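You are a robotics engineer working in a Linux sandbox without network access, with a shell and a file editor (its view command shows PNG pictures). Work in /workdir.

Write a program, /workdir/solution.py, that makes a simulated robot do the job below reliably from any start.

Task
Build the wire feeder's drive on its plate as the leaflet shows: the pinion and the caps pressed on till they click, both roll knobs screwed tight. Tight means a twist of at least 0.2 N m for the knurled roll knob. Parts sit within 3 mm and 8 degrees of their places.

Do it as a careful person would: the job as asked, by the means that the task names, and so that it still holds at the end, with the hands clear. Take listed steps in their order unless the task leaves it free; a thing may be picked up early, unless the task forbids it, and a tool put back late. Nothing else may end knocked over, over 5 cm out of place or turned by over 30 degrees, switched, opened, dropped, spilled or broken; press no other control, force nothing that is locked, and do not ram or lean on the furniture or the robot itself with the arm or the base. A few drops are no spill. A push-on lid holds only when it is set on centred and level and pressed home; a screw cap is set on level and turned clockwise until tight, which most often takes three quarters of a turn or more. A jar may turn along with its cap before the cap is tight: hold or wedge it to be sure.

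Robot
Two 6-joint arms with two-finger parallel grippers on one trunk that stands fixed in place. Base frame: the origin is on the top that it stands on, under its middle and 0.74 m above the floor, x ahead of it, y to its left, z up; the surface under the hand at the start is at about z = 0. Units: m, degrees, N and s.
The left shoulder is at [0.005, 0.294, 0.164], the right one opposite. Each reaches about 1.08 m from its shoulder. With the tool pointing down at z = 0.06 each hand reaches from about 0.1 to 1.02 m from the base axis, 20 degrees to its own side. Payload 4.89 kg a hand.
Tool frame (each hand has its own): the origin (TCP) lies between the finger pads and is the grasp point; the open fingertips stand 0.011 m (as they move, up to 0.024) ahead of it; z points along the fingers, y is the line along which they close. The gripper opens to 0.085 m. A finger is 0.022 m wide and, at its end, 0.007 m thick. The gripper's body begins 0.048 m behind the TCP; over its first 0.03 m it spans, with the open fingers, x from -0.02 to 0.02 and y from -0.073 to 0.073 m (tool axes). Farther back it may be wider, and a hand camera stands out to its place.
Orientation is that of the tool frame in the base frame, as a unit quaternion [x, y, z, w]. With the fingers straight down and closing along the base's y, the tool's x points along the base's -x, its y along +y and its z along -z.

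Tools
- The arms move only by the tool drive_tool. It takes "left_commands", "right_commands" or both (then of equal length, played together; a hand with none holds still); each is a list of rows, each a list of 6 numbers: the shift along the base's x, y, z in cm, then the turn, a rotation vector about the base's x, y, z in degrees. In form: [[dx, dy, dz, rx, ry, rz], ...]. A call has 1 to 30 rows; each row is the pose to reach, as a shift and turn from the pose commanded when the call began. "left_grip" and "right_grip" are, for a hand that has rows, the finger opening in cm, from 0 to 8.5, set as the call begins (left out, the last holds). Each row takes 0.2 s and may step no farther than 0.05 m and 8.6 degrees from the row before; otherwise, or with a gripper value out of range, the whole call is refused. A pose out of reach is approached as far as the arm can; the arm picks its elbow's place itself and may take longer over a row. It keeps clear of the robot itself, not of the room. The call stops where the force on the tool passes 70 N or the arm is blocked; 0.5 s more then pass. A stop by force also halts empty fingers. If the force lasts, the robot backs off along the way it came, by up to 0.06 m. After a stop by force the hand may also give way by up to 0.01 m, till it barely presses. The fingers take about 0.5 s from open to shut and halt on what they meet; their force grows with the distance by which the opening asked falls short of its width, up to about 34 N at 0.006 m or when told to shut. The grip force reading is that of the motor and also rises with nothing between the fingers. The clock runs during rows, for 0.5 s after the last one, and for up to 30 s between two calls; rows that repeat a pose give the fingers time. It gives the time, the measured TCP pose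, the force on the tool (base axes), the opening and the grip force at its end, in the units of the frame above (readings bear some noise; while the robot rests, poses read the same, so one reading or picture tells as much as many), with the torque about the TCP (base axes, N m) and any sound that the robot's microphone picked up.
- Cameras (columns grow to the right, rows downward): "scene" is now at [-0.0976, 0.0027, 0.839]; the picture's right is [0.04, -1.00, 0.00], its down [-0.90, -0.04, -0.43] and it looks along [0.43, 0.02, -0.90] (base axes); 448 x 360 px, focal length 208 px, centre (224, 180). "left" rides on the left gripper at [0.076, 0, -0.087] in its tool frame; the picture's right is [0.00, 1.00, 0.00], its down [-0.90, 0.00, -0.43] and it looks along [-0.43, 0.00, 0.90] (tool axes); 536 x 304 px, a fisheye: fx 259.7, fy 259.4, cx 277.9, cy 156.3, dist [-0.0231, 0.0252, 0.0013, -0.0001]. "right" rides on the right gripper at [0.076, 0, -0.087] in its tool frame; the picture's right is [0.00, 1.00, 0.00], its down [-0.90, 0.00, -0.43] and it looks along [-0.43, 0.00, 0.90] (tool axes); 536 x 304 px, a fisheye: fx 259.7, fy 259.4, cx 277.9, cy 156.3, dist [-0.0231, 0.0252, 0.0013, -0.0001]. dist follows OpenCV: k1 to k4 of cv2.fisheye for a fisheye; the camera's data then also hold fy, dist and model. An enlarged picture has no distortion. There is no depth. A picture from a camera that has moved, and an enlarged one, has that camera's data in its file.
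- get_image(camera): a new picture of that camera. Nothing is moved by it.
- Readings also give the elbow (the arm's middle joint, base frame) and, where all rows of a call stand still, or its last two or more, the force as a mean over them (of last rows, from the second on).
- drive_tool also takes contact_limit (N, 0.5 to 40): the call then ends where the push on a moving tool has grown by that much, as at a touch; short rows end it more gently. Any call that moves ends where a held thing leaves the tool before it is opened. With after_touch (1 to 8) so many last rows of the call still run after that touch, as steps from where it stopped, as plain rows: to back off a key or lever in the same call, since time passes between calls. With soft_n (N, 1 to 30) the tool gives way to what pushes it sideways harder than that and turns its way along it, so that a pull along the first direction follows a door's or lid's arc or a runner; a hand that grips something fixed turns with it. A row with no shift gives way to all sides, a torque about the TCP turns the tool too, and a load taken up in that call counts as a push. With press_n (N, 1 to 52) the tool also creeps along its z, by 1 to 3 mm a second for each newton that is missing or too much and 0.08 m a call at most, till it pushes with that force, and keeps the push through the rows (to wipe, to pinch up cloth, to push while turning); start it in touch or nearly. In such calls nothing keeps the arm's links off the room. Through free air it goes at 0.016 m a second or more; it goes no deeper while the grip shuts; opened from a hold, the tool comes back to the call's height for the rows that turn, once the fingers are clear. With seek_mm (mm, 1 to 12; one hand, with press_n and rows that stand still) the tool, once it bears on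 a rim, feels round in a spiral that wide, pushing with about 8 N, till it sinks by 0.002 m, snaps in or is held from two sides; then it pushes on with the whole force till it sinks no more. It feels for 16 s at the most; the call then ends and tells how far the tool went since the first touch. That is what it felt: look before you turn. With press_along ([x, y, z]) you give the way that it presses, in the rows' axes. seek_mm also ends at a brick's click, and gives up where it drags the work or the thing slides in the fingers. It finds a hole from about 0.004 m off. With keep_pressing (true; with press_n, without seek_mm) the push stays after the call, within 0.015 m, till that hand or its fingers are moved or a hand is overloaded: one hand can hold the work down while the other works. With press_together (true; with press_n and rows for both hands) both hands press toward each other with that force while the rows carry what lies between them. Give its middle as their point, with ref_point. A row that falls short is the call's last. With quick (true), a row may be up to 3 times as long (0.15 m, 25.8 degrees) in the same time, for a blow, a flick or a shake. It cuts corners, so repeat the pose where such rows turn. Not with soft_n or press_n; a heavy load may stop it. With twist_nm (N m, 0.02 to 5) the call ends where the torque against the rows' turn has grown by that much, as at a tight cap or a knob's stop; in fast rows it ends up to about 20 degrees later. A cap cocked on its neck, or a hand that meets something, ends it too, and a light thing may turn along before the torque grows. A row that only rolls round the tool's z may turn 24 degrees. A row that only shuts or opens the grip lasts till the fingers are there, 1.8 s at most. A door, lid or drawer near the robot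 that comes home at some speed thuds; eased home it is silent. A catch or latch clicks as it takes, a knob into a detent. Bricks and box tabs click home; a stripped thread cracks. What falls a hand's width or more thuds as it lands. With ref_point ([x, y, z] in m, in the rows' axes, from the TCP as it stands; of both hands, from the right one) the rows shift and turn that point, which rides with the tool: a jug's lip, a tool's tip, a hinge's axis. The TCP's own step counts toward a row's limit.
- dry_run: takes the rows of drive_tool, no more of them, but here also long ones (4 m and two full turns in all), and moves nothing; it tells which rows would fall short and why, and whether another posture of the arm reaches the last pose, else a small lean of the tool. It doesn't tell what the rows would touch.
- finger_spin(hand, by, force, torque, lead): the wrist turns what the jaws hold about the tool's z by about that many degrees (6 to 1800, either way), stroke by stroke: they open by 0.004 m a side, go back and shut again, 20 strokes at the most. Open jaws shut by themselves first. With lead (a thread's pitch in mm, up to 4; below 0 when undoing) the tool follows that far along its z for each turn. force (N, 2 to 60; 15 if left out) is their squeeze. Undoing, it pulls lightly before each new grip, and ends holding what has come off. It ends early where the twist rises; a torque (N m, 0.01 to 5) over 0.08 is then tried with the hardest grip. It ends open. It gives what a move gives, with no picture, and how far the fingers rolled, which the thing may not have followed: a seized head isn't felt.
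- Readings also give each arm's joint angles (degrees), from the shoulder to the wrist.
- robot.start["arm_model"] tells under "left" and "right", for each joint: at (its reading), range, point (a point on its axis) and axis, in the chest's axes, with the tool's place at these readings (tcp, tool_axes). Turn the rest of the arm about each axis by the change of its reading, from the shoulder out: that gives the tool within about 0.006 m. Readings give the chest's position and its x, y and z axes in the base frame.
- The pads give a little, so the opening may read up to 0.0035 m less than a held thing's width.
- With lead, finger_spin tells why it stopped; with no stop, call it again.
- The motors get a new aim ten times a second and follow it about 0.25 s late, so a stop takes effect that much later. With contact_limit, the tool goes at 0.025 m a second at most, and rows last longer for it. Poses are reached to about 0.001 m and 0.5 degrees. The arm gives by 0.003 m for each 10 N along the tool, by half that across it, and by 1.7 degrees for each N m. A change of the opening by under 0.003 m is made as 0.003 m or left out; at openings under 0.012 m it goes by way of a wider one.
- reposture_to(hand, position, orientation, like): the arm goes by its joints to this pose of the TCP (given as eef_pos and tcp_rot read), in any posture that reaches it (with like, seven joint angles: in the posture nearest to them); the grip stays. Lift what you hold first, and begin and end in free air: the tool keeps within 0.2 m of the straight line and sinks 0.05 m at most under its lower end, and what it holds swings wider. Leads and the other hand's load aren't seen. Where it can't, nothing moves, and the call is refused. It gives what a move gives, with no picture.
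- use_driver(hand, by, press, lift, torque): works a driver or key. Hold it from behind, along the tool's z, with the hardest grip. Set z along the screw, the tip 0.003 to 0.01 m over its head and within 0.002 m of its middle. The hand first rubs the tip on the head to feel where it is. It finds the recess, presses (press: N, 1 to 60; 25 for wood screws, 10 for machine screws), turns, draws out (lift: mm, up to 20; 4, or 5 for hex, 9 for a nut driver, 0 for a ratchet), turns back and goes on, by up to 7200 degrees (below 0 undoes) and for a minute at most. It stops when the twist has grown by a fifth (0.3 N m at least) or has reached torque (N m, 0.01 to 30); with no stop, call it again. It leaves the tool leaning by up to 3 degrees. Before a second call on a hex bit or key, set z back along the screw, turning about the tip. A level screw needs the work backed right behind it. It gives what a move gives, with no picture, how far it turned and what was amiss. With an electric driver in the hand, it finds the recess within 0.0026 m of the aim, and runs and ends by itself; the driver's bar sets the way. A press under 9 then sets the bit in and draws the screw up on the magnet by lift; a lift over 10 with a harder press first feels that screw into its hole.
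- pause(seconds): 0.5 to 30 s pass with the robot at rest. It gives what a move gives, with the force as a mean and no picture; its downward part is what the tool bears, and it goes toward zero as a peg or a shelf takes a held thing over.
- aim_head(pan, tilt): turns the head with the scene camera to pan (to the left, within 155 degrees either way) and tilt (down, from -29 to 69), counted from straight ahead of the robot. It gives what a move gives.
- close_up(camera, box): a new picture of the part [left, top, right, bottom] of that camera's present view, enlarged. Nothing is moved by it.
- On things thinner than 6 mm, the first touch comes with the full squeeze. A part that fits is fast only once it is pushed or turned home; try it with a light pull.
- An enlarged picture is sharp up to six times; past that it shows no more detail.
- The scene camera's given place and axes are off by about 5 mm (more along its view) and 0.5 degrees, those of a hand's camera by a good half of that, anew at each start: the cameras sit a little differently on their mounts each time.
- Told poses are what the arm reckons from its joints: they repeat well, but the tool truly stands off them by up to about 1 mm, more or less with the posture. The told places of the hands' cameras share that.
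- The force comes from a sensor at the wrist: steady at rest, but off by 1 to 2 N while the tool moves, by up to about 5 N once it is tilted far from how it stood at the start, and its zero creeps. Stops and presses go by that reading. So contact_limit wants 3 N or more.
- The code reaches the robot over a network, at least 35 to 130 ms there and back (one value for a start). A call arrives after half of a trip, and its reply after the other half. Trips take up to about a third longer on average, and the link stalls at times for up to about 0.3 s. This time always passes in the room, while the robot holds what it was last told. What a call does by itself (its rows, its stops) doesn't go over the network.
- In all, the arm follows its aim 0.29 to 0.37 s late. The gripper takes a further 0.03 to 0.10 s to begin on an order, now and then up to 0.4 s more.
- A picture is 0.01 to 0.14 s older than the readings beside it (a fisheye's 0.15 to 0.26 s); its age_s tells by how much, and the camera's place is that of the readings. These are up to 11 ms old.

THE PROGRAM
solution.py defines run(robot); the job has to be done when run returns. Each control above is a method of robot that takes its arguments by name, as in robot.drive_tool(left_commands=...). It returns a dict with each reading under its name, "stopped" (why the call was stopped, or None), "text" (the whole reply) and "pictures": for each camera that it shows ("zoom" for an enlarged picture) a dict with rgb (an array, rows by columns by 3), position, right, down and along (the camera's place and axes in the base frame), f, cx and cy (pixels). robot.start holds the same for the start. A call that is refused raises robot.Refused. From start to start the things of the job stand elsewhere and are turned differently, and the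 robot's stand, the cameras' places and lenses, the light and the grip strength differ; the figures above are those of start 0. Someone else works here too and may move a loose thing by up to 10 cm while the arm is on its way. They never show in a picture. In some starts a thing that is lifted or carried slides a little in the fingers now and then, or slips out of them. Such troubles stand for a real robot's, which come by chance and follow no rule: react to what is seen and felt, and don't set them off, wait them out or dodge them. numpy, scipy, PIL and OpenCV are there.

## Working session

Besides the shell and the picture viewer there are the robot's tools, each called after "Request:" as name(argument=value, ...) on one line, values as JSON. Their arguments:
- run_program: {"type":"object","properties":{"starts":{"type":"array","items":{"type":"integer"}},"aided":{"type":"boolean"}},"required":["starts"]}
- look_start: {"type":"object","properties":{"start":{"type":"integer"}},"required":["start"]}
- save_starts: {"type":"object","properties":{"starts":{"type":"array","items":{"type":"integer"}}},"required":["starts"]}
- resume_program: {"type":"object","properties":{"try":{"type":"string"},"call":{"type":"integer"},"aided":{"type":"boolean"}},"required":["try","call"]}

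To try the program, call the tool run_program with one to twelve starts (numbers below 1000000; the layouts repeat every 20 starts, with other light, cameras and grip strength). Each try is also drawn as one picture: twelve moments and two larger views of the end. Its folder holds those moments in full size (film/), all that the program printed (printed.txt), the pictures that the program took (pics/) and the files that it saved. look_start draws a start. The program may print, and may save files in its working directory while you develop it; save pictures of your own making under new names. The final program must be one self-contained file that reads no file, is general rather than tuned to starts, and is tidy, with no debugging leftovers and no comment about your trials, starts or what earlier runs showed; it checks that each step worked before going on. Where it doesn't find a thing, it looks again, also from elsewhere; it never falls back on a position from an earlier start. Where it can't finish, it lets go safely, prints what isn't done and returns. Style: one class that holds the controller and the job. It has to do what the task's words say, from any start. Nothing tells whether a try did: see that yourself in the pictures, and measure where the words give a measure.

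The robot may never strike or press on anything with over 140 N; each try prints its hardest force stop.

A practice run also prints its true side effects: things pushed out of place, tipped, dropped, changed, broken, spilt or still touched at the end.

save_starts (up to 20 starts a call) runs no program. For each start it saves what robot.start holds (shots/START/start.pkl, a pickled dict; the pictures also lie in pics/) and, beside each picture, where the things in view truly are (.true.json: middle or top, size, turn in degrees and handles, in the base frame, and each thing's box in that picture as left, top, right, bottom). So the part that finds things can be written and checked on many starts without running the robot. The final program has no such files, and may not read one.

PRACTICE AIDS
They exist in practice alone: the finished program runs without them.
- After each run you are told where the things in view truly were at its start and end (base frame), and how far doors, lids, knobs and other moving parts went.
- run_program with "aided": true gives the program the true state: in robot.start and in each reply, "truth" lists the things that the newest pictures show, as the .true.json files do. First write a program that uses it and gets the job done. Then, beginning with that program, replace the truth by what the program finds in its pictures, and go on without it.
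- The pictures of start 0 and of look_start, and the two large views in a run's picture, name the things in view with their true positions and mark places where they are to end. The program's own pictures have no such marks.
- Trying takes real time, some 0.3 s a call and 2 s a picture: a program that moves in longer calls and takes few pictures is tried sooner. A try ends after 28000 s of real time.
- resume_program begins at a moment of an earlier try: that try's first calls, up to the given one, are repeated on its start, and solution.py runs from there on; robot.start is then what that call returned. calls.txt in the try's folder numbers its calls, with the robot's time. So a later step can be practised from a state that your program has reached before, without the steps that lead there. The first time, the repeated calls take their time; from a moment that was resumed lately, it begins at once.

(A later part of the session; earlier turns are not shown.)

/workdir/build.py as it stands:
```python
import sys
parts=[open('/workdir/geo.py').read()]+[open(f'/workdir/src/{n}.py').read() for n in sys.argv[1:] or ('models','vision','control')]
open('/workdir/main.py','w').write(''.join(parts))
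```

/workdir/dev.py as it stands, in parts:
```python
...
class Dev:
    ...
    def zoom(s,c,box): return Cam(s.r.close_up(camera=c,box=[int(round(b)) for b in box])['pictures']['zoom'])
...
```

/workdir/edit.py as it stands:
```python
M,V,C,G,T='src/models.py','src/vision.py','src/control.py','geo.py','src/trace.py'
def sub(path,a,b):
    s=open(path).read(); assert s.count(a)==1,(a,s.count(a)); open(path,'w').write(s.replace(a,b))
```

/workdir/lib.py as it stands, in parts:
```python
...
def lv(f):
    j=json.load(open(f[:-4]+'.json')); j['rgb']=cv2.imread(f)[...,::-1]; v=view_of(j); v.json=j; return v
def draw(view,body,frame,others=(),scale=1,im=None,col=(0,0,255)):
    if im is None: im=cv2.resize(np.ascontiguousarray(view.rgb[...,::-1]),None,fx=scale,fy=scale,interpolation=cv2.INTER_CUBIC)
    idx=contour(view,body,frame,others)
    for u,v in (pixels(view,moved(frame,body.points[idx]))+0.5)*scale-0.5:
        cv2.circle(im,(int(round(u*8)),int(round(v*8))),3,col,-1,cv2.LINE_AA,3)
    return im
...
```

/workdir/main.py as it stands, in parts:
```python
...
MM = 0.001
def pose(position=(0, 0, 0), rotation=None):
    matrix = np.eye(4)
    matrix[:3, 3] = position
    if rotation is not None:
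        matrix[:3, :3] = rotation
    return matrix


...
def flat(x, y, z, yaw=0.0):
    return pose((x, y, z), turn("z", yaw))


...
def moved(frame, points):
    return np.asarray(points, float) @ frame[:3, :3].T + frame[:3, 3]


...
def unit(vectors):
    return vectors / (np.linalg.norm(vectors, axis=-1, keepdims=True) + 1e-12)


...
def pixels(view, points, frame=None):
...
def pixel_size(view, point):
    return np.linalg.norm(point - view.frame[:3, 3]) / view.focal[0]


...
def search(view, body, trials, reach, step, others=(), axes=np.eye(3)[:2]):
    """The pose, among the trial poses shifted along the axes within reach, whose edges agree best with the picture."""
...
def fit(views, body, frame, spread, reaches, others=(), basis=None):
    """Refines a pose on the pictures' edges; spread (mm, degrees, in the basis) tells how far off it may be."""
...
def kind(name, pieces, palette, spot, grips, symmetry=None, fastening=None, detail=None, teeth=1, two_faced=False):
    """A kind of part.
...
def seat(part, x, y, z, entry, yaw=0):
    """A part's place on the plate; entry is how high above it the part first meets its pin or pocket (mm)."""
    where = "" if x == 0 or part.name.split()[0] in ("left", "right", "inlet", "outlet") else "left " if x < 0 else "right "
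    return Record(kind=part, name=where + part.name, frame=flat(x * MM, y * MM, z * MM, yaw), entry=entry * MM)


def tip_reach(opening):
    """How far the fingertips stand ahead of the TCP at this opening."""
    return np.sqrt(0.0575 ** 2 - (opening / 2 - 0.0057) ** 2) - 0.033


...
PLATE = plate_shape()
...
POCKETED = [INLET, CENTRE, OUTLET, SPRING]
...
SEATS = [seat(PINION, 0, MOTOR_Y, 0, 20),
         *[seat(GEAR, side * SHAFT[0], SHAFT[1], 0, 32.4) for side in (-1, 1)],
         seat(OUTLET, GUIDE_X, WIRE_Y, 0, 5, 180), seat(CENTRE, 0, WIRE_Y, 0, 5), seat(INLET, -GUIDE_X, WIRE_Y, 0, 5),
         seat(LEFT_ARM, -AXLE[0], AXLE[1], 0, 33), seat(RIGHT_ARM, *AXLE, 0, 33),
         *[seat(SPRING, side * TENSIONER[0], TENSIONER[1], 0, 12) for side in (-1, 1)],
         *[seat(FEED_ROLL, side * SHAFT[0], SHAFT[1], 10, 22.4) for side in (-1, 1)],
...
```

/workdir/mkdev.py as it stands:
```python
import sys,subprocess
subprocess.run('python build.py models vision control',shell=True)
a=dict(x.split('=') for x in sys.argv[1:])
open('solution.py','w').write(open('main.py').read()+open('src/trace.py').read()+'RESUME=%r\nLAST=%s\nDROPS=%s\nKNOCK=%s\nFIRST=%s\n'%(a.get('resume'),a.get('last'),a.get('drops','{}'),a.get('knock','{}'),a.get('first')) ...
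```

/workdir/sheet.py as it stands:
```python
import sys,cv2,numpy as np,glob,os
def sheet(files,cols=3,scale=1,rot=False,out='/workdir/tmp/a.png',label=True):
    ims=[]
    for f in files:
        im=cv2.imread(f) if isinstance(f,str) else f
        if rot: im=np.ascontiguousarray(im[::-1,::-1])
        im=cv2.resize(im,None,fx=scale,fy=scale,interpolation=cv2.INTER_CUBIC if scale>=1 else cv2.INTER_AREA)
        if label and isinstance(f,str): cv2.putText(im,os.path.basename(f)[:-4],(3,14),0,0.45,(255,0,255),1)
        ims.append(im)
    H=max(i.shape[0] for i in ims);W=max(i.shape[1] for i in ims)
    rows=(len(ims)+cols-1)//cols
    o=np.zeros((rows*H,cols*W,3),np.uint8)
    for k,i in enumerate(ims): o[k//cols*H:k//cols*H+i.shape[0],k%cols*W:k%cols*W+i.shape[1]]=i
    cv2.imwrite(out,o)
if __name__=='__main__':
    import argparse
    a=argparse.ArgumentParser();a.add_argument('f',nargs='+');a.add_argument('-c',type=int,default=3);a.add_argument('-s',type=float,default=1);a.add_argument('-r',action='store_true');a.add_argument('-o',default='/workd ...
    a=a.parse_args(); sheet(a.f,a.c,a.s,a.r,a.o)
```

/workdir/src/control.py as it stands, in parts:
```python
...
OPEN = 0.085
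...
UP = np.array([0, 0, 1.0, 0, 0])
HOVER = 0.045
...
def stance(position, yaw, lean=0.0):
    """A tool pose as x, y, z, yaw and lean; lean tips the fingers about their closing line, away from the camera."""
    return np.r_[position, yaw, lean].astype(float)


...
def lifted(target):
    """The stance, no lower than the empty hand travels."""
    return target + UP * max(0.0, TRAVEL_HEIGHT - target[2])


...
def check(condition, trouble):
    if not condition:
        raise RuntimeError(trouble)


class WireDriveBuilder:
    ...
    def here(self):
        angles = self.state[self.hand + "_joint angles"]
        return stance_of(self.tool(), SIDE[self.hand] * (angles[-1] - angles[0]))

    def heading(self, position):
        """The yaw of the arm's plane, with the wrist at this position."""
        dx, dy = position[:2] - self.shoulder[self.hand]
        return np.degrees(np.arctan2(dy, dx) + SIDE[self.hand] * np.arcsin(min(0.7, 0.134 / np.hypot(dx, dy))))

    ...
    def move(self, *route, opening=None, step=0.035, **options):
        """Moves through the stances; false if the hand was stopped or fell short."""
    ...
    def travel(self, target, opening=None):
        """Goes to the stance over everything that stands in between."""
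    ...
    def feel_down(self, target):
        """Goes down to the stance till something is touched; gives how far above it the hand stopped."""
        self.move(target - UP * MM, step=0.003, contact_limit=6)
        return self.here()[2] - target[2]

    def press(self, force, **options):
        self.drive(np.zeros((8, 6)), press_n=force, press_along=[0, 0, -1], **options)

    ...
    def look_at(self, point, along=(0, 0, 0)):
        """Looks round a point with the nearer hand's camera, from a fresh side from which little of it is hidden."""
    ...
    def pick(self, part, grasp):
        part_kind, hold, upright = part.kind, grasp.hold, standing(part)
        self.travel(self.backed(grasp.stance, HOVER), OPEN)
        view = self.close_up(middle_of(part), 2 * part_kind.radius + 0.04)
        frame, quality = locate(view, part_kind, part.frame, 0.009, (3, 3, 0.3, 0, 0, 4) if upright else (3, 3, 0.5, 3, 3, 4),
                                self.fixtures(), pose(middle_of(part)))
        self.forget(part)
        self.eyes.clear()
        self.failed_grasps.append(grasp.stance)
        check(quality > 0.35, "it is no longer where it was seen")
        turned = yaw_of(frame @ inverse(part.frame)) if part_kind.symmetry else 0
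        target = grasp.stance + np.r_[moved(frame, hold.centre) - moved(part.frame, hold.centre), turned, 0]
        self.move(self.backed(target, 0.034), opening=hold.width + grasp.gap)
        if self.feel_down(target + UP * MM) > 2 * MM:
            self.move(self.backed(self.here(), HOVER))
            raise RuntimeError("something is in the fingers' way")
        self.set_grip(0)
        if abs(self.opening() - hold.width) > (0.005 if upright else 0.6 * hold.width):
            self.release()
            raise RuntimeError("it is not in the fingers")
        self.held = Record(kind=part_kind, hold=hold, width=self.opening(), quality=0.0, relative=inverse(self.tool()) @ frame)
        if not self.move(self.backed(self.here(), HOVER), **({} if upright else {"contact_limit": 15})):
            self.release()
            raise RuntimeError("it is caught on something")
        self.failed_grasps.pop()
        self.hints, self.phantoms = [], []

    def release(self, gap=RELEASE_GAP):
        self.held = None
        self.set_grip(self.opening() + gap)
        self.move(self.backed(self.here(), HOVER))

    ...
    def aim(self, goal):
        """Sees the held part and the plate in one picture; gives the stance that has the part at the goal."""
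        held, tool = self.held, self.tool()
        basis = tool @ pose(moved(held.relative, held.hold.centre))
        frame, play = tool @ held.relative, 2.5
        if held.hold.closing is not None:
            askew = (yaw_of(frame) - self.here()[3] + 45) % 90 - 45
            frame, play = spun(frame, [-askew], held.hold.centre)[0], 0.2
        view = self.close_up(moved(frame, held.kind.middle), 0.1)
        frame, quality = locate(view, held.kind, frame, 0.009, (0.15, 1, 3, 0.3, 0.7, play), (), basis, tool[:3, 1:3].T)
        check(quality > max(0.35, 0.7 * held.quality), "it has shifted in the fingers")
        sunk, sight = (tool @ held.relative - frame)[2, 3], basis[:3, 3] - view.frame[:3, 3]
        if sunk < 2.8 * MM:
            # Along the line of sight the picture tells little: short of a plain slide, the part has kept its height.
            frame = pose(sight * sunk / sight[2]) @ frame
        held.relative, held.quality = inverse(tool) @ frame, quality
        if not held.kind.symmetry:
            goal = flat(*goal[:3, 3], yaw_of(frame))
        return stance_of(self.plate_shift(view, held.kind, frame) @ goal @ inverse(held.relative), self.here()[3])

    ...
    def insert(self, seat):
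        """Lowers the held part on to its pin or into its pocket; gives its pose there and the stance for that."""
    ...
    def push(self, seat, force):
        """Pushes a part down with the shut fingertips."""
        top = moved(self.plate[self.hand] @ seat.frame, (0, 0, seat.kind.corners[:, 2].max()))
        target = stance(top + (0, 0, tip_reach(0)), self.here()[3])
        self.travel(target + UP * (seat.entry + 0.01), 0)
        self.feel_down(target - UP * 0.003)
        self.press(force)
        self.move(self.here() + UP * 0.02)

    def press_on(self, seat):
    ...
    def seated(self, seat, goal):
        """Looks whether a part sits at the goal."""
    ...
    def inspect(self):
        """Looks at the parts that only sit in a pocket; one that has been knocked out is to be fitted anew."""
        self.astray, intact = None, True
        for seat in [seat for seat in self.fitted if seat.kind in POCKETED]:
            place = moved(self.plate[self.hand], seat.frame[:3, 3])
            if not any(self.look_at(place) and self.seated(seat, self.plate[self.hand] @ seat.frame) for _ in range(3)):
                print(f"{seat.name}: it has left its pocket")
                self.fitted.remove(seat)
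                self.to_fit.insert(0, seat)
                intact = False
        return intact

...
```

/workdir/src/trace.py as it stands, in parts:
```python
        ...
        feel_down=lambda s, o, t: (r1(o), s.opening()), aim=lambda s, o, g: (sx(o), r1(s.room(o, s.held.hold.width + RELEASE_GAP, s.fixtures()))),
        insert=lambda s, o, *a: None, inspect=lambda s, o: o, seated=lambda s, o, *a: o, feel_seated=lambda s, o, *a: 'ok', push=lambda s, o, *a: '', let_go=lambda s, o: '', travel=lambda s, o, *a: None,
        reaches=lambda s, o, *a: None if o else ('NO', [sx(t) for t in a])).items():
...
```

View /workdir/tmp/a.png

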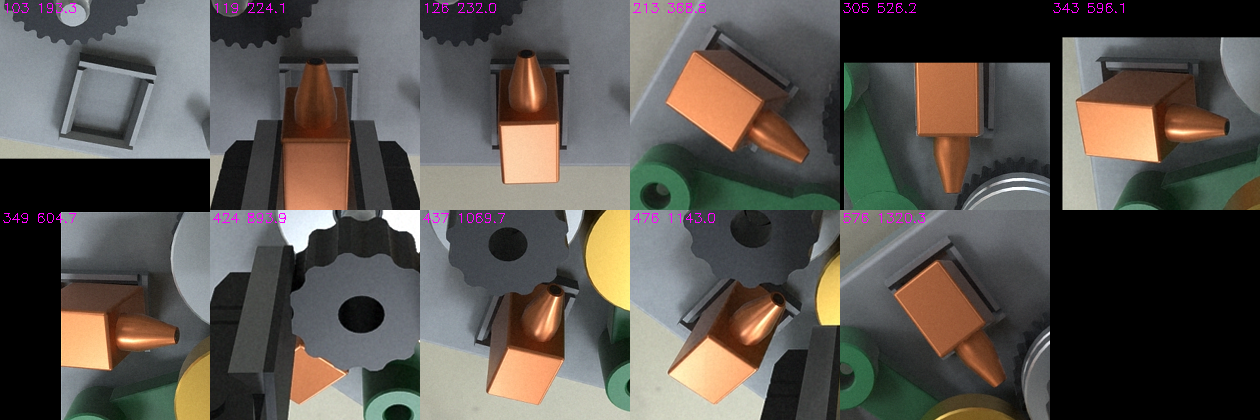

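```bash
cd /workdir && rm -f tmp/a.png; cat > tmp/v.py <<'EOF'
from lib import *
run='runs/036_start1005'
t=[l.split()[:2] for l in open(run+'/calls.txt') if 'close_up' in l]
fs=sorted(glob.glob(run+'/pics/*zoom.json'),key=lambda f:int(os.path.basename(f).split('_')[0]))
plate=flat(0.3183,0,0.066,-90); seat=SEATS[3]; ims=[]
for f,(c,tt) in zip(fs,t):
    if int(c) in (126,213,343,437,476,576):
        v=lv(f[:-5]+'.png'); n={126:3,213:7,343:12,437:15,476:16,576:20}[int(c)]
        fb=lambda p:[(s.kind.body,p@s.frame) for s in SEATS[:n+1]]
        p,_=search(v,PLATE,[plate],0.005,0.0005,fb(plate)); p,q=fit([v],PLATE,p,(2,2,2,0.3,0.3,0.5),(1.5,1.2,0.8,0.6),fb(p))
        res=[]
        for dz in (0,2,4,6):
            fr,qq=fit([v],seat.kind.body,pose((0,0,dz*MM))@p@seat.frame,(0.3,0.3,1,2,2,1),(1.2,0.8,0.6),[(PLATE,p)]+[b for i,b in enumerate(fb(p)) if i!=3])
            res.append((round(qq,2),((fr-p@seat.frame)[:3,3]*1000).round(1).tolist(),round(float(np.degrees(np.arccos(fr[2,2]))),1)))
        e=unit(v.frame[:3,3]-moved(p,seat.frame[:3,3]))
        print(c,'plate q %.2f'%q,'eye',e.round(2),max(res))
        P=moved(p@seat.frame,(0,0,0.012)); h=int(0.03/pixel_size(v,P)); s=420/(2*h)
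        im=draw(v,seat.kind.body,p@seat.frame,[(PLATE,p)],s); im=draw(v,PLATE,p,fb(p),s,im,(0,255,0)); x,y=(pixels(v,P)*s).astype(int); im=cv2.copyMakeBorder(im,210,210,210,210,0)[y:y+420,x:x+420]; ims.append(im)
cv2.imwrite('tmp/a.png',np.vstack([np.hstack(ims[i:i+3]) for i in range(0,len(ims),3)]))
EOF
PYTHONPATH=$PYTHONPATH:. python tmp/v.py; sed -n 115,127p runs/036_start1005/calls.txt
```

```text
126 plate q 0.66 eye [-0.01  0.38  0.92] (0.47, [-0.0, 0.0, 3.9], 0.8)
213 plate q 0.57 eye [-0.22 -0.02  0.97] (0.55, [-0.0, -0.0, -0.1], 1.3)
343 plate q 0.59 eye [-0.34  0.22  0.92] (0.46, [-0.1, -0.1, 4.1], 1.4)
437 plate q 0.77 eye [-0.21  0.53  0.82] (0.59, [-0.0, -0.0, 2.2], 0.7)
476 plate q 0.49 eye [-0.19  0.51  0.84] (0.4, [-0.0, 0.0, 3.6], 1.1)
576 plate q 0.72 eye [-0.12 -0.18  0.98] (0.67, [-0.1, 0.0, 3.9], 0.2)
115 214.5 s dry_run
116 219.6 s drive_tool
117 221.7 s drive_tool
118 224.1 s drive_tool
119 224.1 s close_up
120 225.3 s drive_tool
121 226.4 s drive_tool
122 228.1 s drive_tool
123 229.6 s drive_tool
124 230.9 s drive_tool
125 232.0 s drive_tool
126 232.0 s close_up
127 232.2 s dry_run
```

View /workdir/tmp/a.png

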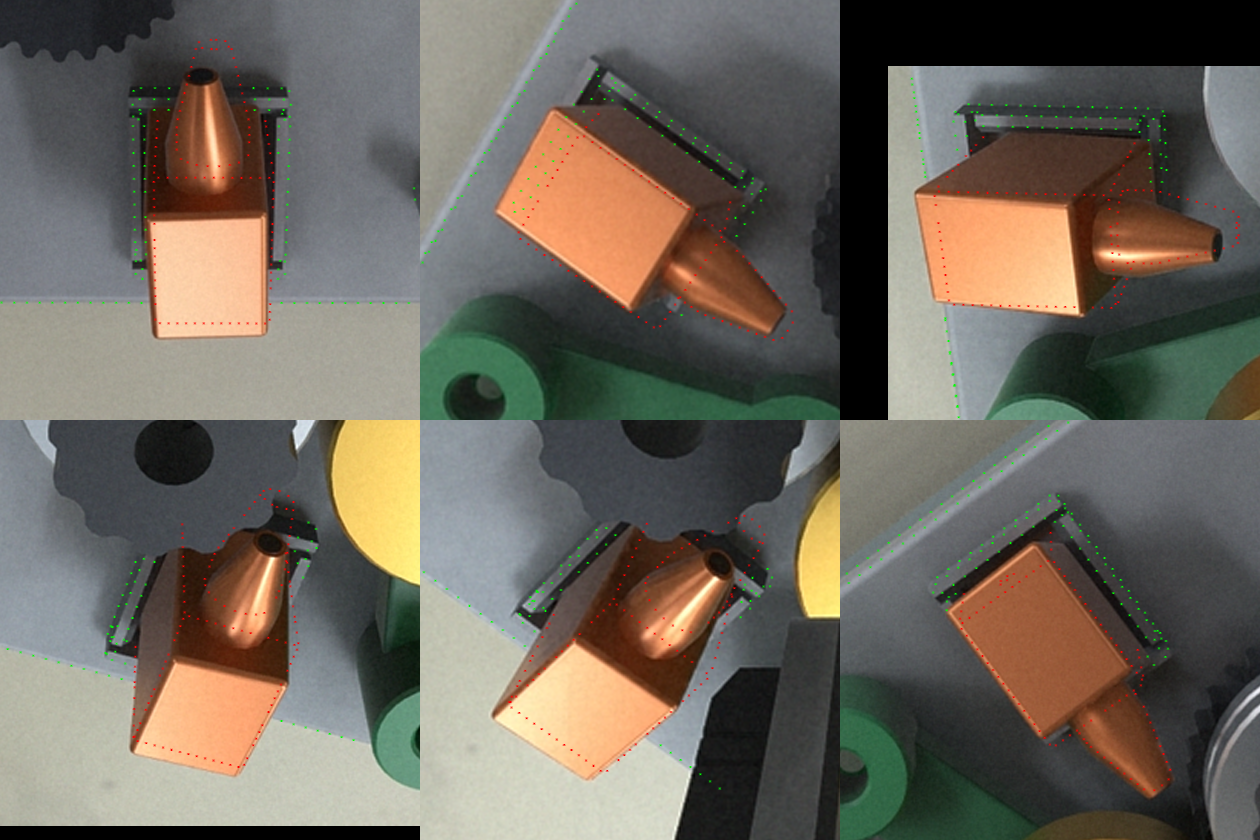

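```bash
cd /workdir && python mkdev.py last=5
```

```text
(no output)
```

Request:
run_program(starts=[1005], aided=true)

```text
start 1005: the program ran to its end; ended at 281 s after 158 calls; force stops 0; side effects: none; picture: runs/037_start1005/film.png
truly, at the start (base frame, m): centre wire guide middle [0.168, -0.114, 0.014], turned -102.0 degrees; inlet wire guide middle [0.265, 0.26, 0.013], turned -52.0 degrees; outlet wire guide middle [0.154, -0.169, 0.013], turned -94.0 degrees; roll gear middle [0.328, 0.146, 0.005], turned -97.0 degrees; grooved feed roll middle [0.325, 0.238, 0.007], turned -102.0 degrees; plain pressure roll middle [0.348, 0.329, 0.007], turned -70.0 degrees; left pressure arm middle [0.411, 0.223, 0.017], turned -103.0 degrees; spring tensioner middle [0.378, 0.382, 0.012], turned -86.0 degrees; roll gear middle [0.208, -0.051, 0.005], turned -81.0 degrees; grooved feed roll middle [0.343, -0.232, 0.007], turned -86.0 degrees; plain pressure roll middle [0.362, -0.312, 0.007], turned -80.0 degrees; right pressure arm middle [0.413, -0.194, 0.017], turned -94.0 degrees; spring tensioner middle [0.475, -0.417, 0.012], turned -91.0 degrees; motor pinion middle [0.149, 0.15, 0.011], turned -69.0 degrees; knurled roll knob middle [0.17, 0.283, 0.009], turned -118.0 degrees; axle cap middle [0.482, 0.327, 0.007], turned -104.0 degrees
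truly, at the end (base frame, m): centre wire guide middle [0.31, 0.0, 0.08], turned -90.0 degrees; inlet wire guide middle [0.265, 0.26, 0.013], turned -52.0 degrees; outlet wire guide middle [0.31, -0.073, 0.083], turned 91.0 degrees; roll gear middle [0.29, -0.038, 0.071], turned -104.0 degrees; grooved feed roll middle [0.325, 0.238, 0.007], turned -102.0 degrees; plain pressure roll middle [0.348, 0.329, 0.007], turned -70.0 degrees; left pressure arm middle [0.411, 0.223, 0.017], turned -103.0 degrees; spring tensioner middle [0.378, 0.382, 0.012], turned -86.0 degrees; roll gear middle [0.29, 0.038, 0.071], turned -172.0 degrees; grooved feed roll middle [0.343, -0.232, 0.007], turned -86.0 degrees; plain pressure roll middle [0.362, -0.312, 0.007], turned -80.0 degrees; right pressure arm middle [0.413, -0.194, 0.017], turned -94.0 degrees; spring tensioner middle [0.475, -0.417, 0.012], turned -91.0 degrees; motor pinion middle [0.268, 0.0, 0.077], turned -76.0 degrees; knurled roll knob middle [0.17, 0.283, 0.009], turned -118.0 degrees; axle cap middle [0.482, 0.327, 0.007], turned -104.0 degrees
Stopped: practice limit
Not done: inlet guide, left pressure arm, right pressure arm, left spring tensioner, right spring tensioner, left feed roll, right feed roll, left pressure roll, right pressure roll, left roll knob, right roll knob, left axle cap, right axle cap, left pivot cap, right pivot cap
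```

```bash
cd /workdir && sed -n '/SEAT 3/,/SEAT 4/p' runs/037_start1005/log.txt | cut -c1-210
```

```text
 200.7   292 SEAT 3 outlet guide
 210.2   301   observe ('o23', 17, 'guesses', [], 'ODD', [('roll knob', [146.2, -249.0, 8.9], 'tilt', 0.0, 'score', 0.8, 'truth', ([23.8, 532.0, 0.1], 0, None))])
 210.2   301   look_at ('right', [154.7, -167.9, 12.9], [150.8, -177.5, 179.9, 69.2, -11.9], True)
 210.2   301   find ('outlet guide', [153.5, -167.3, 12.9], 'tilt', 0.0, 'score', 0.73, 'truth', ([0.5, -1.7, 0.1], 0, np.float64(0.0)))
 210.2   302   plan_fitting ([154.1, -159.7, 36.5, 86.0, 0.0], np.float64(3.6), 0.016)
 214.4   305     locate pick o24 q 0.93 shift [0.2, -0.8, 0.0] yaw -0.4 tilt 0.0 truth ([0.3, -0.9, 0.1], 0, np.float64(0.4))
 218.9   308   feel_down (-1.0, 0.0259)
 221.7   311   pick 0.016
 231.2   323     locate aim o25 q 0.85 shift [-1.2, -0.1, -2.8] yaw -0.0 tilt 0.3 truth ([0.7, 0.5, 2.5], 0, np.float64(0.2))
 231.2   323   aim ([309.9, -79.3, 106.4, -90.1, -0.3], 8.0)
 236.5   329   feel_down (1.3, 0.016)
 240.4   335     locate seated o26 q 0.50 shift [-0.1, 0.0, 2.0] yaw 0.2 tilt 0.2 truth ([0.8, -2.5, 1.0], 14, np.float64(0.9))
 240.4   335   seated True
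 241.7   336 SEAT 4 centre guide
```

```bash
cd /workdir && cat > tmp/sunk.py <<'EOF'
import glob,re,collections,numpy as np,os
R=[];S=collections.defaultdict(list)
for f in sorted(glob.glob('runs/0[123]*_start*/log.txt')):
    seat=None; first=False
    for l in open(f):
        m=re.search(r'SEAT (\d+) (.*)',l)
        if m: seat=re.sub('^(left|right) ','',m[2])
        if ' pick ' in l and 'locate' not in l: first=True
        m=re.search(r'locate aim o(\d+) q ([\d.]+) shift \[(.*?)\] .* truth \(\[(.*?)\], (\d+)',l)
        if m and first and int(f[5:8])>=20:
            first=False; sh=eval(m[3]); tr=eval(m[4])
            if max(map(abs,tr))<8 and int(m[5])<4: R.append((seat,-sh[2],-sh[2]-tr[2],float(m[2]),f[5:18],m[1]))
        m=re.search(r'locate seated o(\d+) q ([\d.]+) shift \[(.*?)\] .* truth \(\[(.*?)\], (\d+)',l)
        if m and int(f[5:8])>=20 and max(map(abs,eval(m[4])))<4 and int(m[5]) in (0,1,2,3,180): S[seat].append((float(m[2]),np.linalg.norm(eval(m[3]))))
a=np.array([r[1:3] for r in R]); print(len(a))
print('seen>2 or true>2:'); 
for r in sorted(R,key=lambda r:r[1]):
    if r[1]>2 or r[2]>2: print('  %-16s seen %.1f true %.1f q %.2f'%r[:4],r[4],r[5])
for k,v in S.items():
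    v=np.array(v); print(k,len(v),np.percentile(v[:,0],[0,2,5,50]).round(2),np.percentile(v[:,1],[50,95,98,100]).round(1))
EOF
python tmp/sunk.py
```

```text
647
seen>2 or true>2:
  outlet guide     seen 1.0 true 2.3 q 0.73 028_start122/ 27
  feed roll        seen 2.1 true -0.2 q 0.83 025_start110/ 66
  roll gear        seen 2.1 true 0.0 q 0.88 028_start101/ 23
  feed roll        seen 2.1 true -0.4 q 0.73 029_start112/ 100
  feed roll        seen 2.1 true -0.1 q 0.68 030_start216/ 63
  roll gear        seen 2.2 true 0.2 q 0.91 030_start200/ 17
  outlet guide     seen 2.2 true 1.3 q 0.92 034_start315/ 34
  inlet guide      seen 2.3 true 0.3 q 0.76 022_start8/lo 47
  centre guide     seen 2.3 true 0.0 q 0.80 028_start106/ 36
  outlet guide     seen 2.3 true -0.3 q 0.80 029_start109/ 85
  feed roll        seen 2.3 true -0.3 q 0.87 030_start210/ 70
  outlet guide     seen 2.4 true -0.7 q 0.72 030_start218/ 25
  pressure arm     seen 2.4 true 1.6 q 0.85 034_start316/ 57
  inlet guide      seen 2.5 true -0.3 q 0.67 021_start9/lo 122
  inlet guide      seen 2.5 true 1.9 q 0.78 028_start103/ 55
  centre guide     seen 2.5 true 2.7 q 0.91 028_start119/ 49
  feed roll        seen 2.5 true 1.7 q 0.85 034_start316/ 97
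  feed roll        seen 2.6 true -0.5 q 0.93 034_start302/ 72
  centre guide     seen 2.7 true 0.0 q 0.81 029_start109/ 29
  outlet guide     seen 2.7 true 2.7 q 0.84 030_start213/ 29
  centre guide     seen 2.8 true -0.2 q 0.80 028_start107/ 31
  outlet guide     seen 2.8 true 0.3 q 0.85 037_start1005 25
  outlet guide     seen 2.9 true 0.0 q 0.83 034_start305/ 29
  inlet guide      seen 4.0 true 2.8 q 0.83 028_start106/ 40
  roll gear        seen 4.1 true 4.2 q 0.91 030_start213/ 25
  motor pinion     seen 6.6 true 6.7 q 0.80 022_start2/lo 14
motor pinion 45 [0.9  0.9  0.91 0.94] [0.6 0.9 0.9 0.9]
roll gear 89 [0.54 0.55 0.6  0.85] [0.4 0.7 0.8 0.9]
outlet guide 62 [0.63 0.7  0.79 0.92] [0.9 2.2 2.3 2.5]
centre guide 51 [0.67 0.69 0.78 0.98] [0.6 1.3 1.4 1.8]
inlet guide 41 [0.73 0.8  0.83 0.87] [0.7 1.3 1.5 2. ]
pressure arm 83 [0.64 0.66 0.68 0.74] [0.5 0.9 1.1 1.4]
spring tensioner 122 [0.49 0.61 0.62 0.84] [0.8 2.1 2.2 2.6]
feed roll 97 [0.6  0.72 0.77 0.92] [0.4 1.6 1.9 2.8]
pressure roll 113 [0.55 0.7  0.74 0.92] [0.6 2.1 2.3 2.8]
roll knob 50 [0.54 0.69 0.71 0.88] [0.2 1.3 1.4 1.5]
axle cap 33 [0.86 0.87 0.88 0.91] [1.2 1.7 1.8 1.8]
pivot cap 110 [0.7  0.73 0.76 0.88] [1.2 2.4 2.7 3. ]
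```

```bash
cd /workdir && cat > tmp/e.py <<'EOF'
import sys; sys.path.insert(0,'/workdir')
from edit import *
sub(C,"if sunk < 2.8 * MM:","if sunk < 3.5 * MM:")
sub(C,'''        """Pushes a part down with the shut fingertips."""
        top = moved(self.plate[self.hand] @ seat.frame, (0, 0, seat.kind.corners[:, 2].max()))
        target = stance(top + (0, 0, tip_reach(0)), self.here()[3])
        self.travel(target + UP * (seat.entry + 0.01), 0)
        self.feel_down(target - UP * 0.003)
        self.press(force)
        self.move(self.here() + UP * 0.02)
''','''        """Pushes a part down with the shut fingertips; tells whether its top then is as high as it should be."""
        top = moved(self.plate[self.hand] @ seat.frame, (0, 0, seat.kind.corners[:, 2].max()))
        target = stance(top + (0, 0, tip_reach(0)), self.heading(top))
        self.travel(target + UP * (seat.entry + 0.01), 0)
        self.feel_down(target - UP * 0.003)
        self.press(force)
        high = self.here()[2] - target[2]
        self.move(target + UP * HOVER)
        return abs(high) < 2.5 * MM
''')
sub(C,'''        else:
            self.release()
        self.move(lifted(self.here()), opening=OPEN)
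''','''        else:
            self.release()
        if seat.kind in POCKETED:
            check(self.push(seat, 10), "it does not go down into its pocket")
        self.move(lifted(self.here()), opening=OPEN)
''')
sub(C,'''        """Looks at the parts that only sit in a pocket; one that has been knocked out is to be fitted anew."""
        self.astray, intact = None, True
''','''        """Looks at and feels the parts that only sit in a pocket; one that has been knocked out is to be fitted anew."""
        self.astray, intact = None, True
''')
sub(C,'''            if not any(self.look_at(place) and self.seated(seat, self.plate[self.hand] @ seat.frame) for _ in range(3)):
                print(f"{seat.name}: it has left its pocket")
                self.fitted.remove(seat)
                self.to_fit.insert(0, seat)
                intact = False
''','''            seen = any(self.look_at(place) and self.seated(seat, self.plate[self.hand] @ seat.frame) for _ in range(3))
            if not (seen and self.push(seat, 10)):
                print(f"{seat.name}: it has left its pocket")
                self.fitted.remove(seat)
                self.to_fit.insert(0, seat)
                self.astray, self.lost_at, intact = seat.kind, place[:2], False
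''')
sub(T,"push=lambda s, o, *a: ''","push=lambda s, o, seat, f: (seat.name, s.hand, o)")
EOF
python tmp/e.py && sed -i 's/if sunk < 3.5 \* MM:/if sunk < 2.8 * MM:/' src/control.py && python mkdev.py last=10 && sed -i 's/if sunk < 2.8 \* MM:/if sunk < 3.5 * MM:/' src/control.py
```

```text
(no output)
```

Request:
run_program(starts=[1005,1007,1003,1009], aided=true)

```text
start 1005: the program ran to its end; ended at 645 s after 353 calls; force stops 0; side effects: none; picture: runs/038_start1005/film.png
truly, at the start (base frame, m): centre wire guide middle [0.168, -0.114, 0.014], turned -102.0 degrees; inlet wire guide middle [0.265, 0.26, 0.013], turned -52.0 degrees; outlet wire guide middle [0.154, -0.169, 0.013], turned -94.0 degrees; roll gear middle [0.328, 0.146, 0.005], turned -97.0 degrees; grooved feed roll middle [0.325, 0.238, 0.007], turned -102.0 degrees; plain pressure roll middle [0.348, 0.329, 0.007], turned -70.0 degrees; left pressure arm middle [0.411, 0.223, 0.017], turned -103.0 degrees; spring tensioner middle [0.378, 0.382, 0.012], turned -86.0 degrees; roll gear middle [0.208, -0.051, 0.005], turned -81.0 degrees; grooved feed roll middle [0.343, -0.232, 0.007], turned -86.0 degrees; plain pressure roll middle [0.362, -0.312, 0.007], turned -80.0 degrees; right pressure arm middle [0.413, -0.194, 0.017], turned -94.0 degrees; spring tensioner middle [0.475, -0.417, 0.012], turned -91.0 degrees; motor pinion middle [0.149, 0.15, 0.011], turned -69.0 degrees; knurled roll knob middle [0.17, 0.283, 0.009], turned -118.0 degrees; axle cap middle [0.482, 0.327, 0.007], turned -104.0 degrees
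truly, at the end (base frame, m): centre wire guide middle [0.31, 0.0, 0.08], turned -90.0 degrees; inlet wire guide middle [0.31, 0.072, 0.079], turned -90.0 degrees; outlet wire guide middle [0.31, -0.073, 0.079], turned 90.0 degrees; roll gear middle [0.29, -0.038, 0.071], turned -104.0 degrees; grooved feed roll middle [0.325, 0.238, 0.007], turned -102.0 degrees; plain pressure roll middle [0.348, 0.329, 0.007], turned -70.0 degrees; left pressure arm middle [0.345, 0.05, 0.083], turned -90.0 degrees; spring tensioner middle [0.383, -0.082, 0.078], turned -90.0 degrees; roll gear middle [0.29, 0.038, 0.071], turned -174.0 degrees; grooved feed roll middle [0.343, -0.232, 0.007], turned -86.0 degrees; plain pressure roll middle [0.362, -0.312, 0.007], turned -80.0 degrees; right pressure arm middle [0.345, -0.05, 0.083], turned -90.0 degrees; spring tensioner middle [0.383, 0.082, 0.078], turned -90.0 degrees; motor pinion middle [0.268, 0.0, 0.077], turned -76.0 degrees; knurled roll knob middle [0.17, 0.283, 0.009], turned -118.0 degrees; axle cap middle [0.482, 0.327, 0.007], turned -104.0 degrees
outlet guide: it does not go down into its pocket
Stopped: practice limit
Not done: left feed roll, right feed roll, left pressure roll, right pressure roll, left roll knob, right roll knob, left axle cap, right axle cap, left pivot cap, right pivot cap

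start 1007: the program ran to its end; ended at 545 s after 318 calls; force stops 0; side effects: none; picture: runs/038_start1007/film.png
truly, at the start (base frame, m): centre wire guide middle [0.237, -0.164, 0.014], turned -61.0 degrees; inlet wire guide middle [0.18, 0.159, 0.013], turned -83.0 degrees; outlet wire guide middle [0.177, -0.263, 0.013], turned -52.0 degrees; roll gear middle [0.329, 0.138, 0.005], turned -93.0 degrees; grooved feed roll middle [0.345, 0.228, 0.007], turned -91.0 degrees; plain pressure roll middle [0.35, 0.335, 0.007], turned -82.0 degrees; left pressure arm middle [0.411, 0.224, 0.017], turned -88.0 degrees; spring tensioner middle [0.432, 0.377, 0.012], turned -71.0 degrees; roll gear middle [0.309, -0.164, 0.005], turned -82.0 degrees; grooved feed roll middle [0.446, -0.123, 0.007], turned -122.0 degrees; plain pressure roll middle [0.355, -0.315, 0.007], turned -97.0 degrees; right pressure arm middle [0.423, -0.221, 0.017], turned -96.0 degrees; spring tensioner middle [0.431, -0.407, 0.012], turned -89.0 degrees; motor pinion middle [0.203, 0.066, 0.011], turned -118.0 degrees; knurled roll knob middle [0.156, 0.325, 0.009], turned -79.0 degrees; axle cap middle [0.293, 0.197, 0.007], turned -67.0 degrees
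truly, at the end (base frame, m): centre wire guide middle [0.31, 0.0, 0.08], turned 90.0 degrees; inlet wire guide middle [0.31, 0.072, 0.079], turned -90.0 degrees; outlet wire guide middle [0.31, -0.072, 0.079], turned 90.0 degrees; roll gear middle [0.29, 0.038, 0.071], turned -102.0 degrees; grooved feed roll middle [0.345, 0.228, 0.007], turned -91.0 degrees; plain pressure roll middle [0.35, 0.335, 0.007], turned -82.0 degrees; left pressure arm middle [0.345, 0.05, 0.083], turned -89.0 degrees; spring tensioner middle [0.383, -0.082, 0.078], turned -90.0 degrees; roll gear middle [0.29, -0.038, 0.071], turned -31.0 degrees; grooved feed roll middle [0.446, -0.123, 0.007], turned -122.0 degrees; plain pressure roll middle [0.355, -0.315, 0.007], turned -97.0 degrees; right pressure arm middle [0.345, -0.05, 0.083], turned -90.0 degrees; spring tensioner middle [0.383, 0.082, 0.078], turned -90.0 degrees; motor pinion middle [0.268, 0.0, 0.077], turned -148.0 degrees; knurled roll knob middle [0.156, 0.325, 0.009], turned -79.0 degrees; axle cap middle [0.293, 0.197, 0.007], turned -67.0 degrees
Stopped: practice limit
Not done: left feed roll, right feed roll, left pressure roll, right pressure roll, left roll knob, right roll knob, left axle cap, right axle cap, left pivot cap, right pivot cap

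start 1003: the program ran to its end; ended at 1219 s after 580 calls; force stops 0; side effects: none; picture: runs/038_start1003/film.png
truly, at the start (base frame, m): centre wire guide middle [0.206, -0.108, 0.014], turned -86.0 degrees; inlet wire guide middle [0.144, 0.212, 0.013], turned -91.0 degrees; outlet wire guide middle [0.167, -0.187, 0.013], turned -74.0 degrees; roll gear middle [0.34, 0.122, 0.005], turned -109.0 degrees; grooved feed roll middle [0.338, 0.257, 0.007], turned -108.0 degrees; plain pressure roll middle [0.201, 0.308, 0.007], turned -68.0 degrees; left pressure arm middle [0.428, 0.209, 0.017], turned -89.0 degrees; spring tensioner middle [0.456, 0.404, 0.012], turned -89.0 degrees; roll gear middle [0.323, -0.207, 0.005], turned -66.0 degrees; grooved feed roll middle [0.422, -0.133, 0.007], turned -98.0 degrees; plain pressure roll middle [0.21, -0.349, 0.007], turned -104.0 degrees; right pressure arm middle [0.433, -0.235, 0.017], turned -86.0 degrees; spring tensioner middle [0.376, -0.374, 0.012], turned -114.0 degrees; motor pinion middle [0.199, 0.123, 0.011], turned -110.0 degrees; knurled roll knob middle [0.345, 0.314, 0.009], turned -82.0 degrees; axle cap middle [0.287, 0.351, 0.007], turned -112.0 degrees
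truly, at the end (base frame, m): centre wire guide middle [0.31, 0.0, 0.08], turned -90.0 degrees; inlet wire guide middle [0.31, 0.073, 0.079], turned -90.0 degrees; outlet wire guide middle [0.31, -0.073, 0.079], turned 90.0 degrees; roll gear middle [0.29, 0.038, 0.071], turned -108.0 degrees; grooved feed roll middle [0.338, 0.257, 0.007], turned -108.0 degrees; left pressure arm middle [0.346, 0.05, 0.083], turned -90.0 degrees; spring tensioner middle [0.383, -0.082, 0.078], turned -90.0 degrees; roll gear middle [0.29, -0.038, 0.071], turned 2.0 degrees; grooved feed roll middle [0.422, -0.133, 0.007], turned -98.0 degrees; plain pressure roll middle [0.21, -0.349, 0.007], turned -104.0 degrees; right pressure arm middle [0.345, -0.05, 0.083], turned -90.0 degrees; spring tensioner middle [0.383, 0.082, 0.078], turned -90.0 degrees; motor pinion middle [0.268, 0.0, 0.077], turned -118.0 degrees; knurled roll knob middle [0.345, 0.314, 0.009], turned -82.0 degrees; axle cap middle [0.287, 0.351, 0.007], turned -112.0 degrees; knurled roll knob middle [0.247, -0.284, 0.009], turned -61.0 degrees
outlet guide: it slipped out of the fingers
outlet guide: it slipped out of the fingers
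right spring tensioner: it slipped out of the fingers
Stopped: practice limit
Not done: left feed roll, right feed roll, left pressure roll, right pressure roll, left roll knob, right roll knob, left axle cap, right axle cap, left pivot cap, right pivot cap

start 1009: the program ran to its end; ended at 536 s after 296 calls; force stops 0; side effects: none; picture: runs/038_start1009/film.png
truly, at the start (base frame, m): centre wire guide middle [0.218, -0.203, 0.014], turned -54.0 degrees; inlet wire guide middle [0.307, 0.232, 0.013], turned -60.0 degrees; outlet wire guide middle [0.336, -0.179, 0.013], turned -102.0 degrees; roll gear middle [0.452, 0.07, 0.005], turned -109.0 degrees; grooved feed roll middle [0.359, 0.241, 0.007], turned -94.0 degrees; plain pressure roll middle [0.353, 0.312, 0.007], turned -99.0 degrees; left pressure arm middle [0.45, 0.23, 0.017], turned -113.0 degrees; spring tensioner middle [0.499, 0.316, 0.012], turned -113.0 degrees; roll gear middle [0.474, -0.076, 0.005], turned -111.0 degrees; grooved feed roll middle [0.33, -0.253, 0.007], turned -125.0 degrees; plain pressure roll middle [0.332, -0.324, 0.007], turned -99.0 degrees; right pressure arm middle [0.444, -0.159, 0.017], turned -88.0 degrees; spring tensioner middle [0.474, -0.299, 0.012], turned -76.0 degrees; motor pinion middle [0.171, 0.155, 0.011], turned -99.0 degrees; knurled roll knob middle [0.244, 0.337, 0.009], turned -127.0 degrees; axle cap middle [0.299, 0.332, 0.007], turned -81.0 degrees
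truly, at the end (base frame, m): centre wire guide middle [0.31, 0.0, 0.08], turned 90.0 degrees; inlet wire guide middle [0.31, 0.072, 0.079], turned -90.0 degrees; outlet wire guide middle [0.31, -0.072, 0.079], turned 90.0 degrees; roll gear middle [0.29, 0.038, 0.071], turned -170.0 degrees; grooved feed roll middle [0.359, 0.241, 0.007], turned -94.0 degrees; plain pressure roll middle [0.353, 0.312, 0.007], turned -99.0 degrees; left pressure arm middle [0.345, 0.05, 0.083], turned -90.0 degrees; spring tensioner middle [0.383, -0.082, 0.078], turned -90.0 degrees; roll gear middle [0.29, -0.038, 0.071], turned -52.0 degrees; grooved feed roll middle [0.33, -0.253, 0.007], turned -125.0 degrees; plain pressure roll middle [0.332, -0.324, 0.007], turned -99.0 degrees; right pressure arm middle [0.345, -0.05, 0.083], turned -90.0 degrees; spring tensioner middle [0.383, 0.082, 0.078], turned -90.0 degrees; motor pinion middle [0.268, 0.0, 0.077], turned -106.0 degrees; knurled roll knob middle [0.244, 0.337, 0.009], turned -127.0 degrees; axle cap middle [0.299, 0.332, 0.007], turned -81.0 degrees
Stopped: practice limit
Not done: left feed roll, right feed roll, left pressure roll, right pressure roll, left roll knob, right roll knob, left axle cap, right axle cap, left pivot cap, right pivot cap
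```

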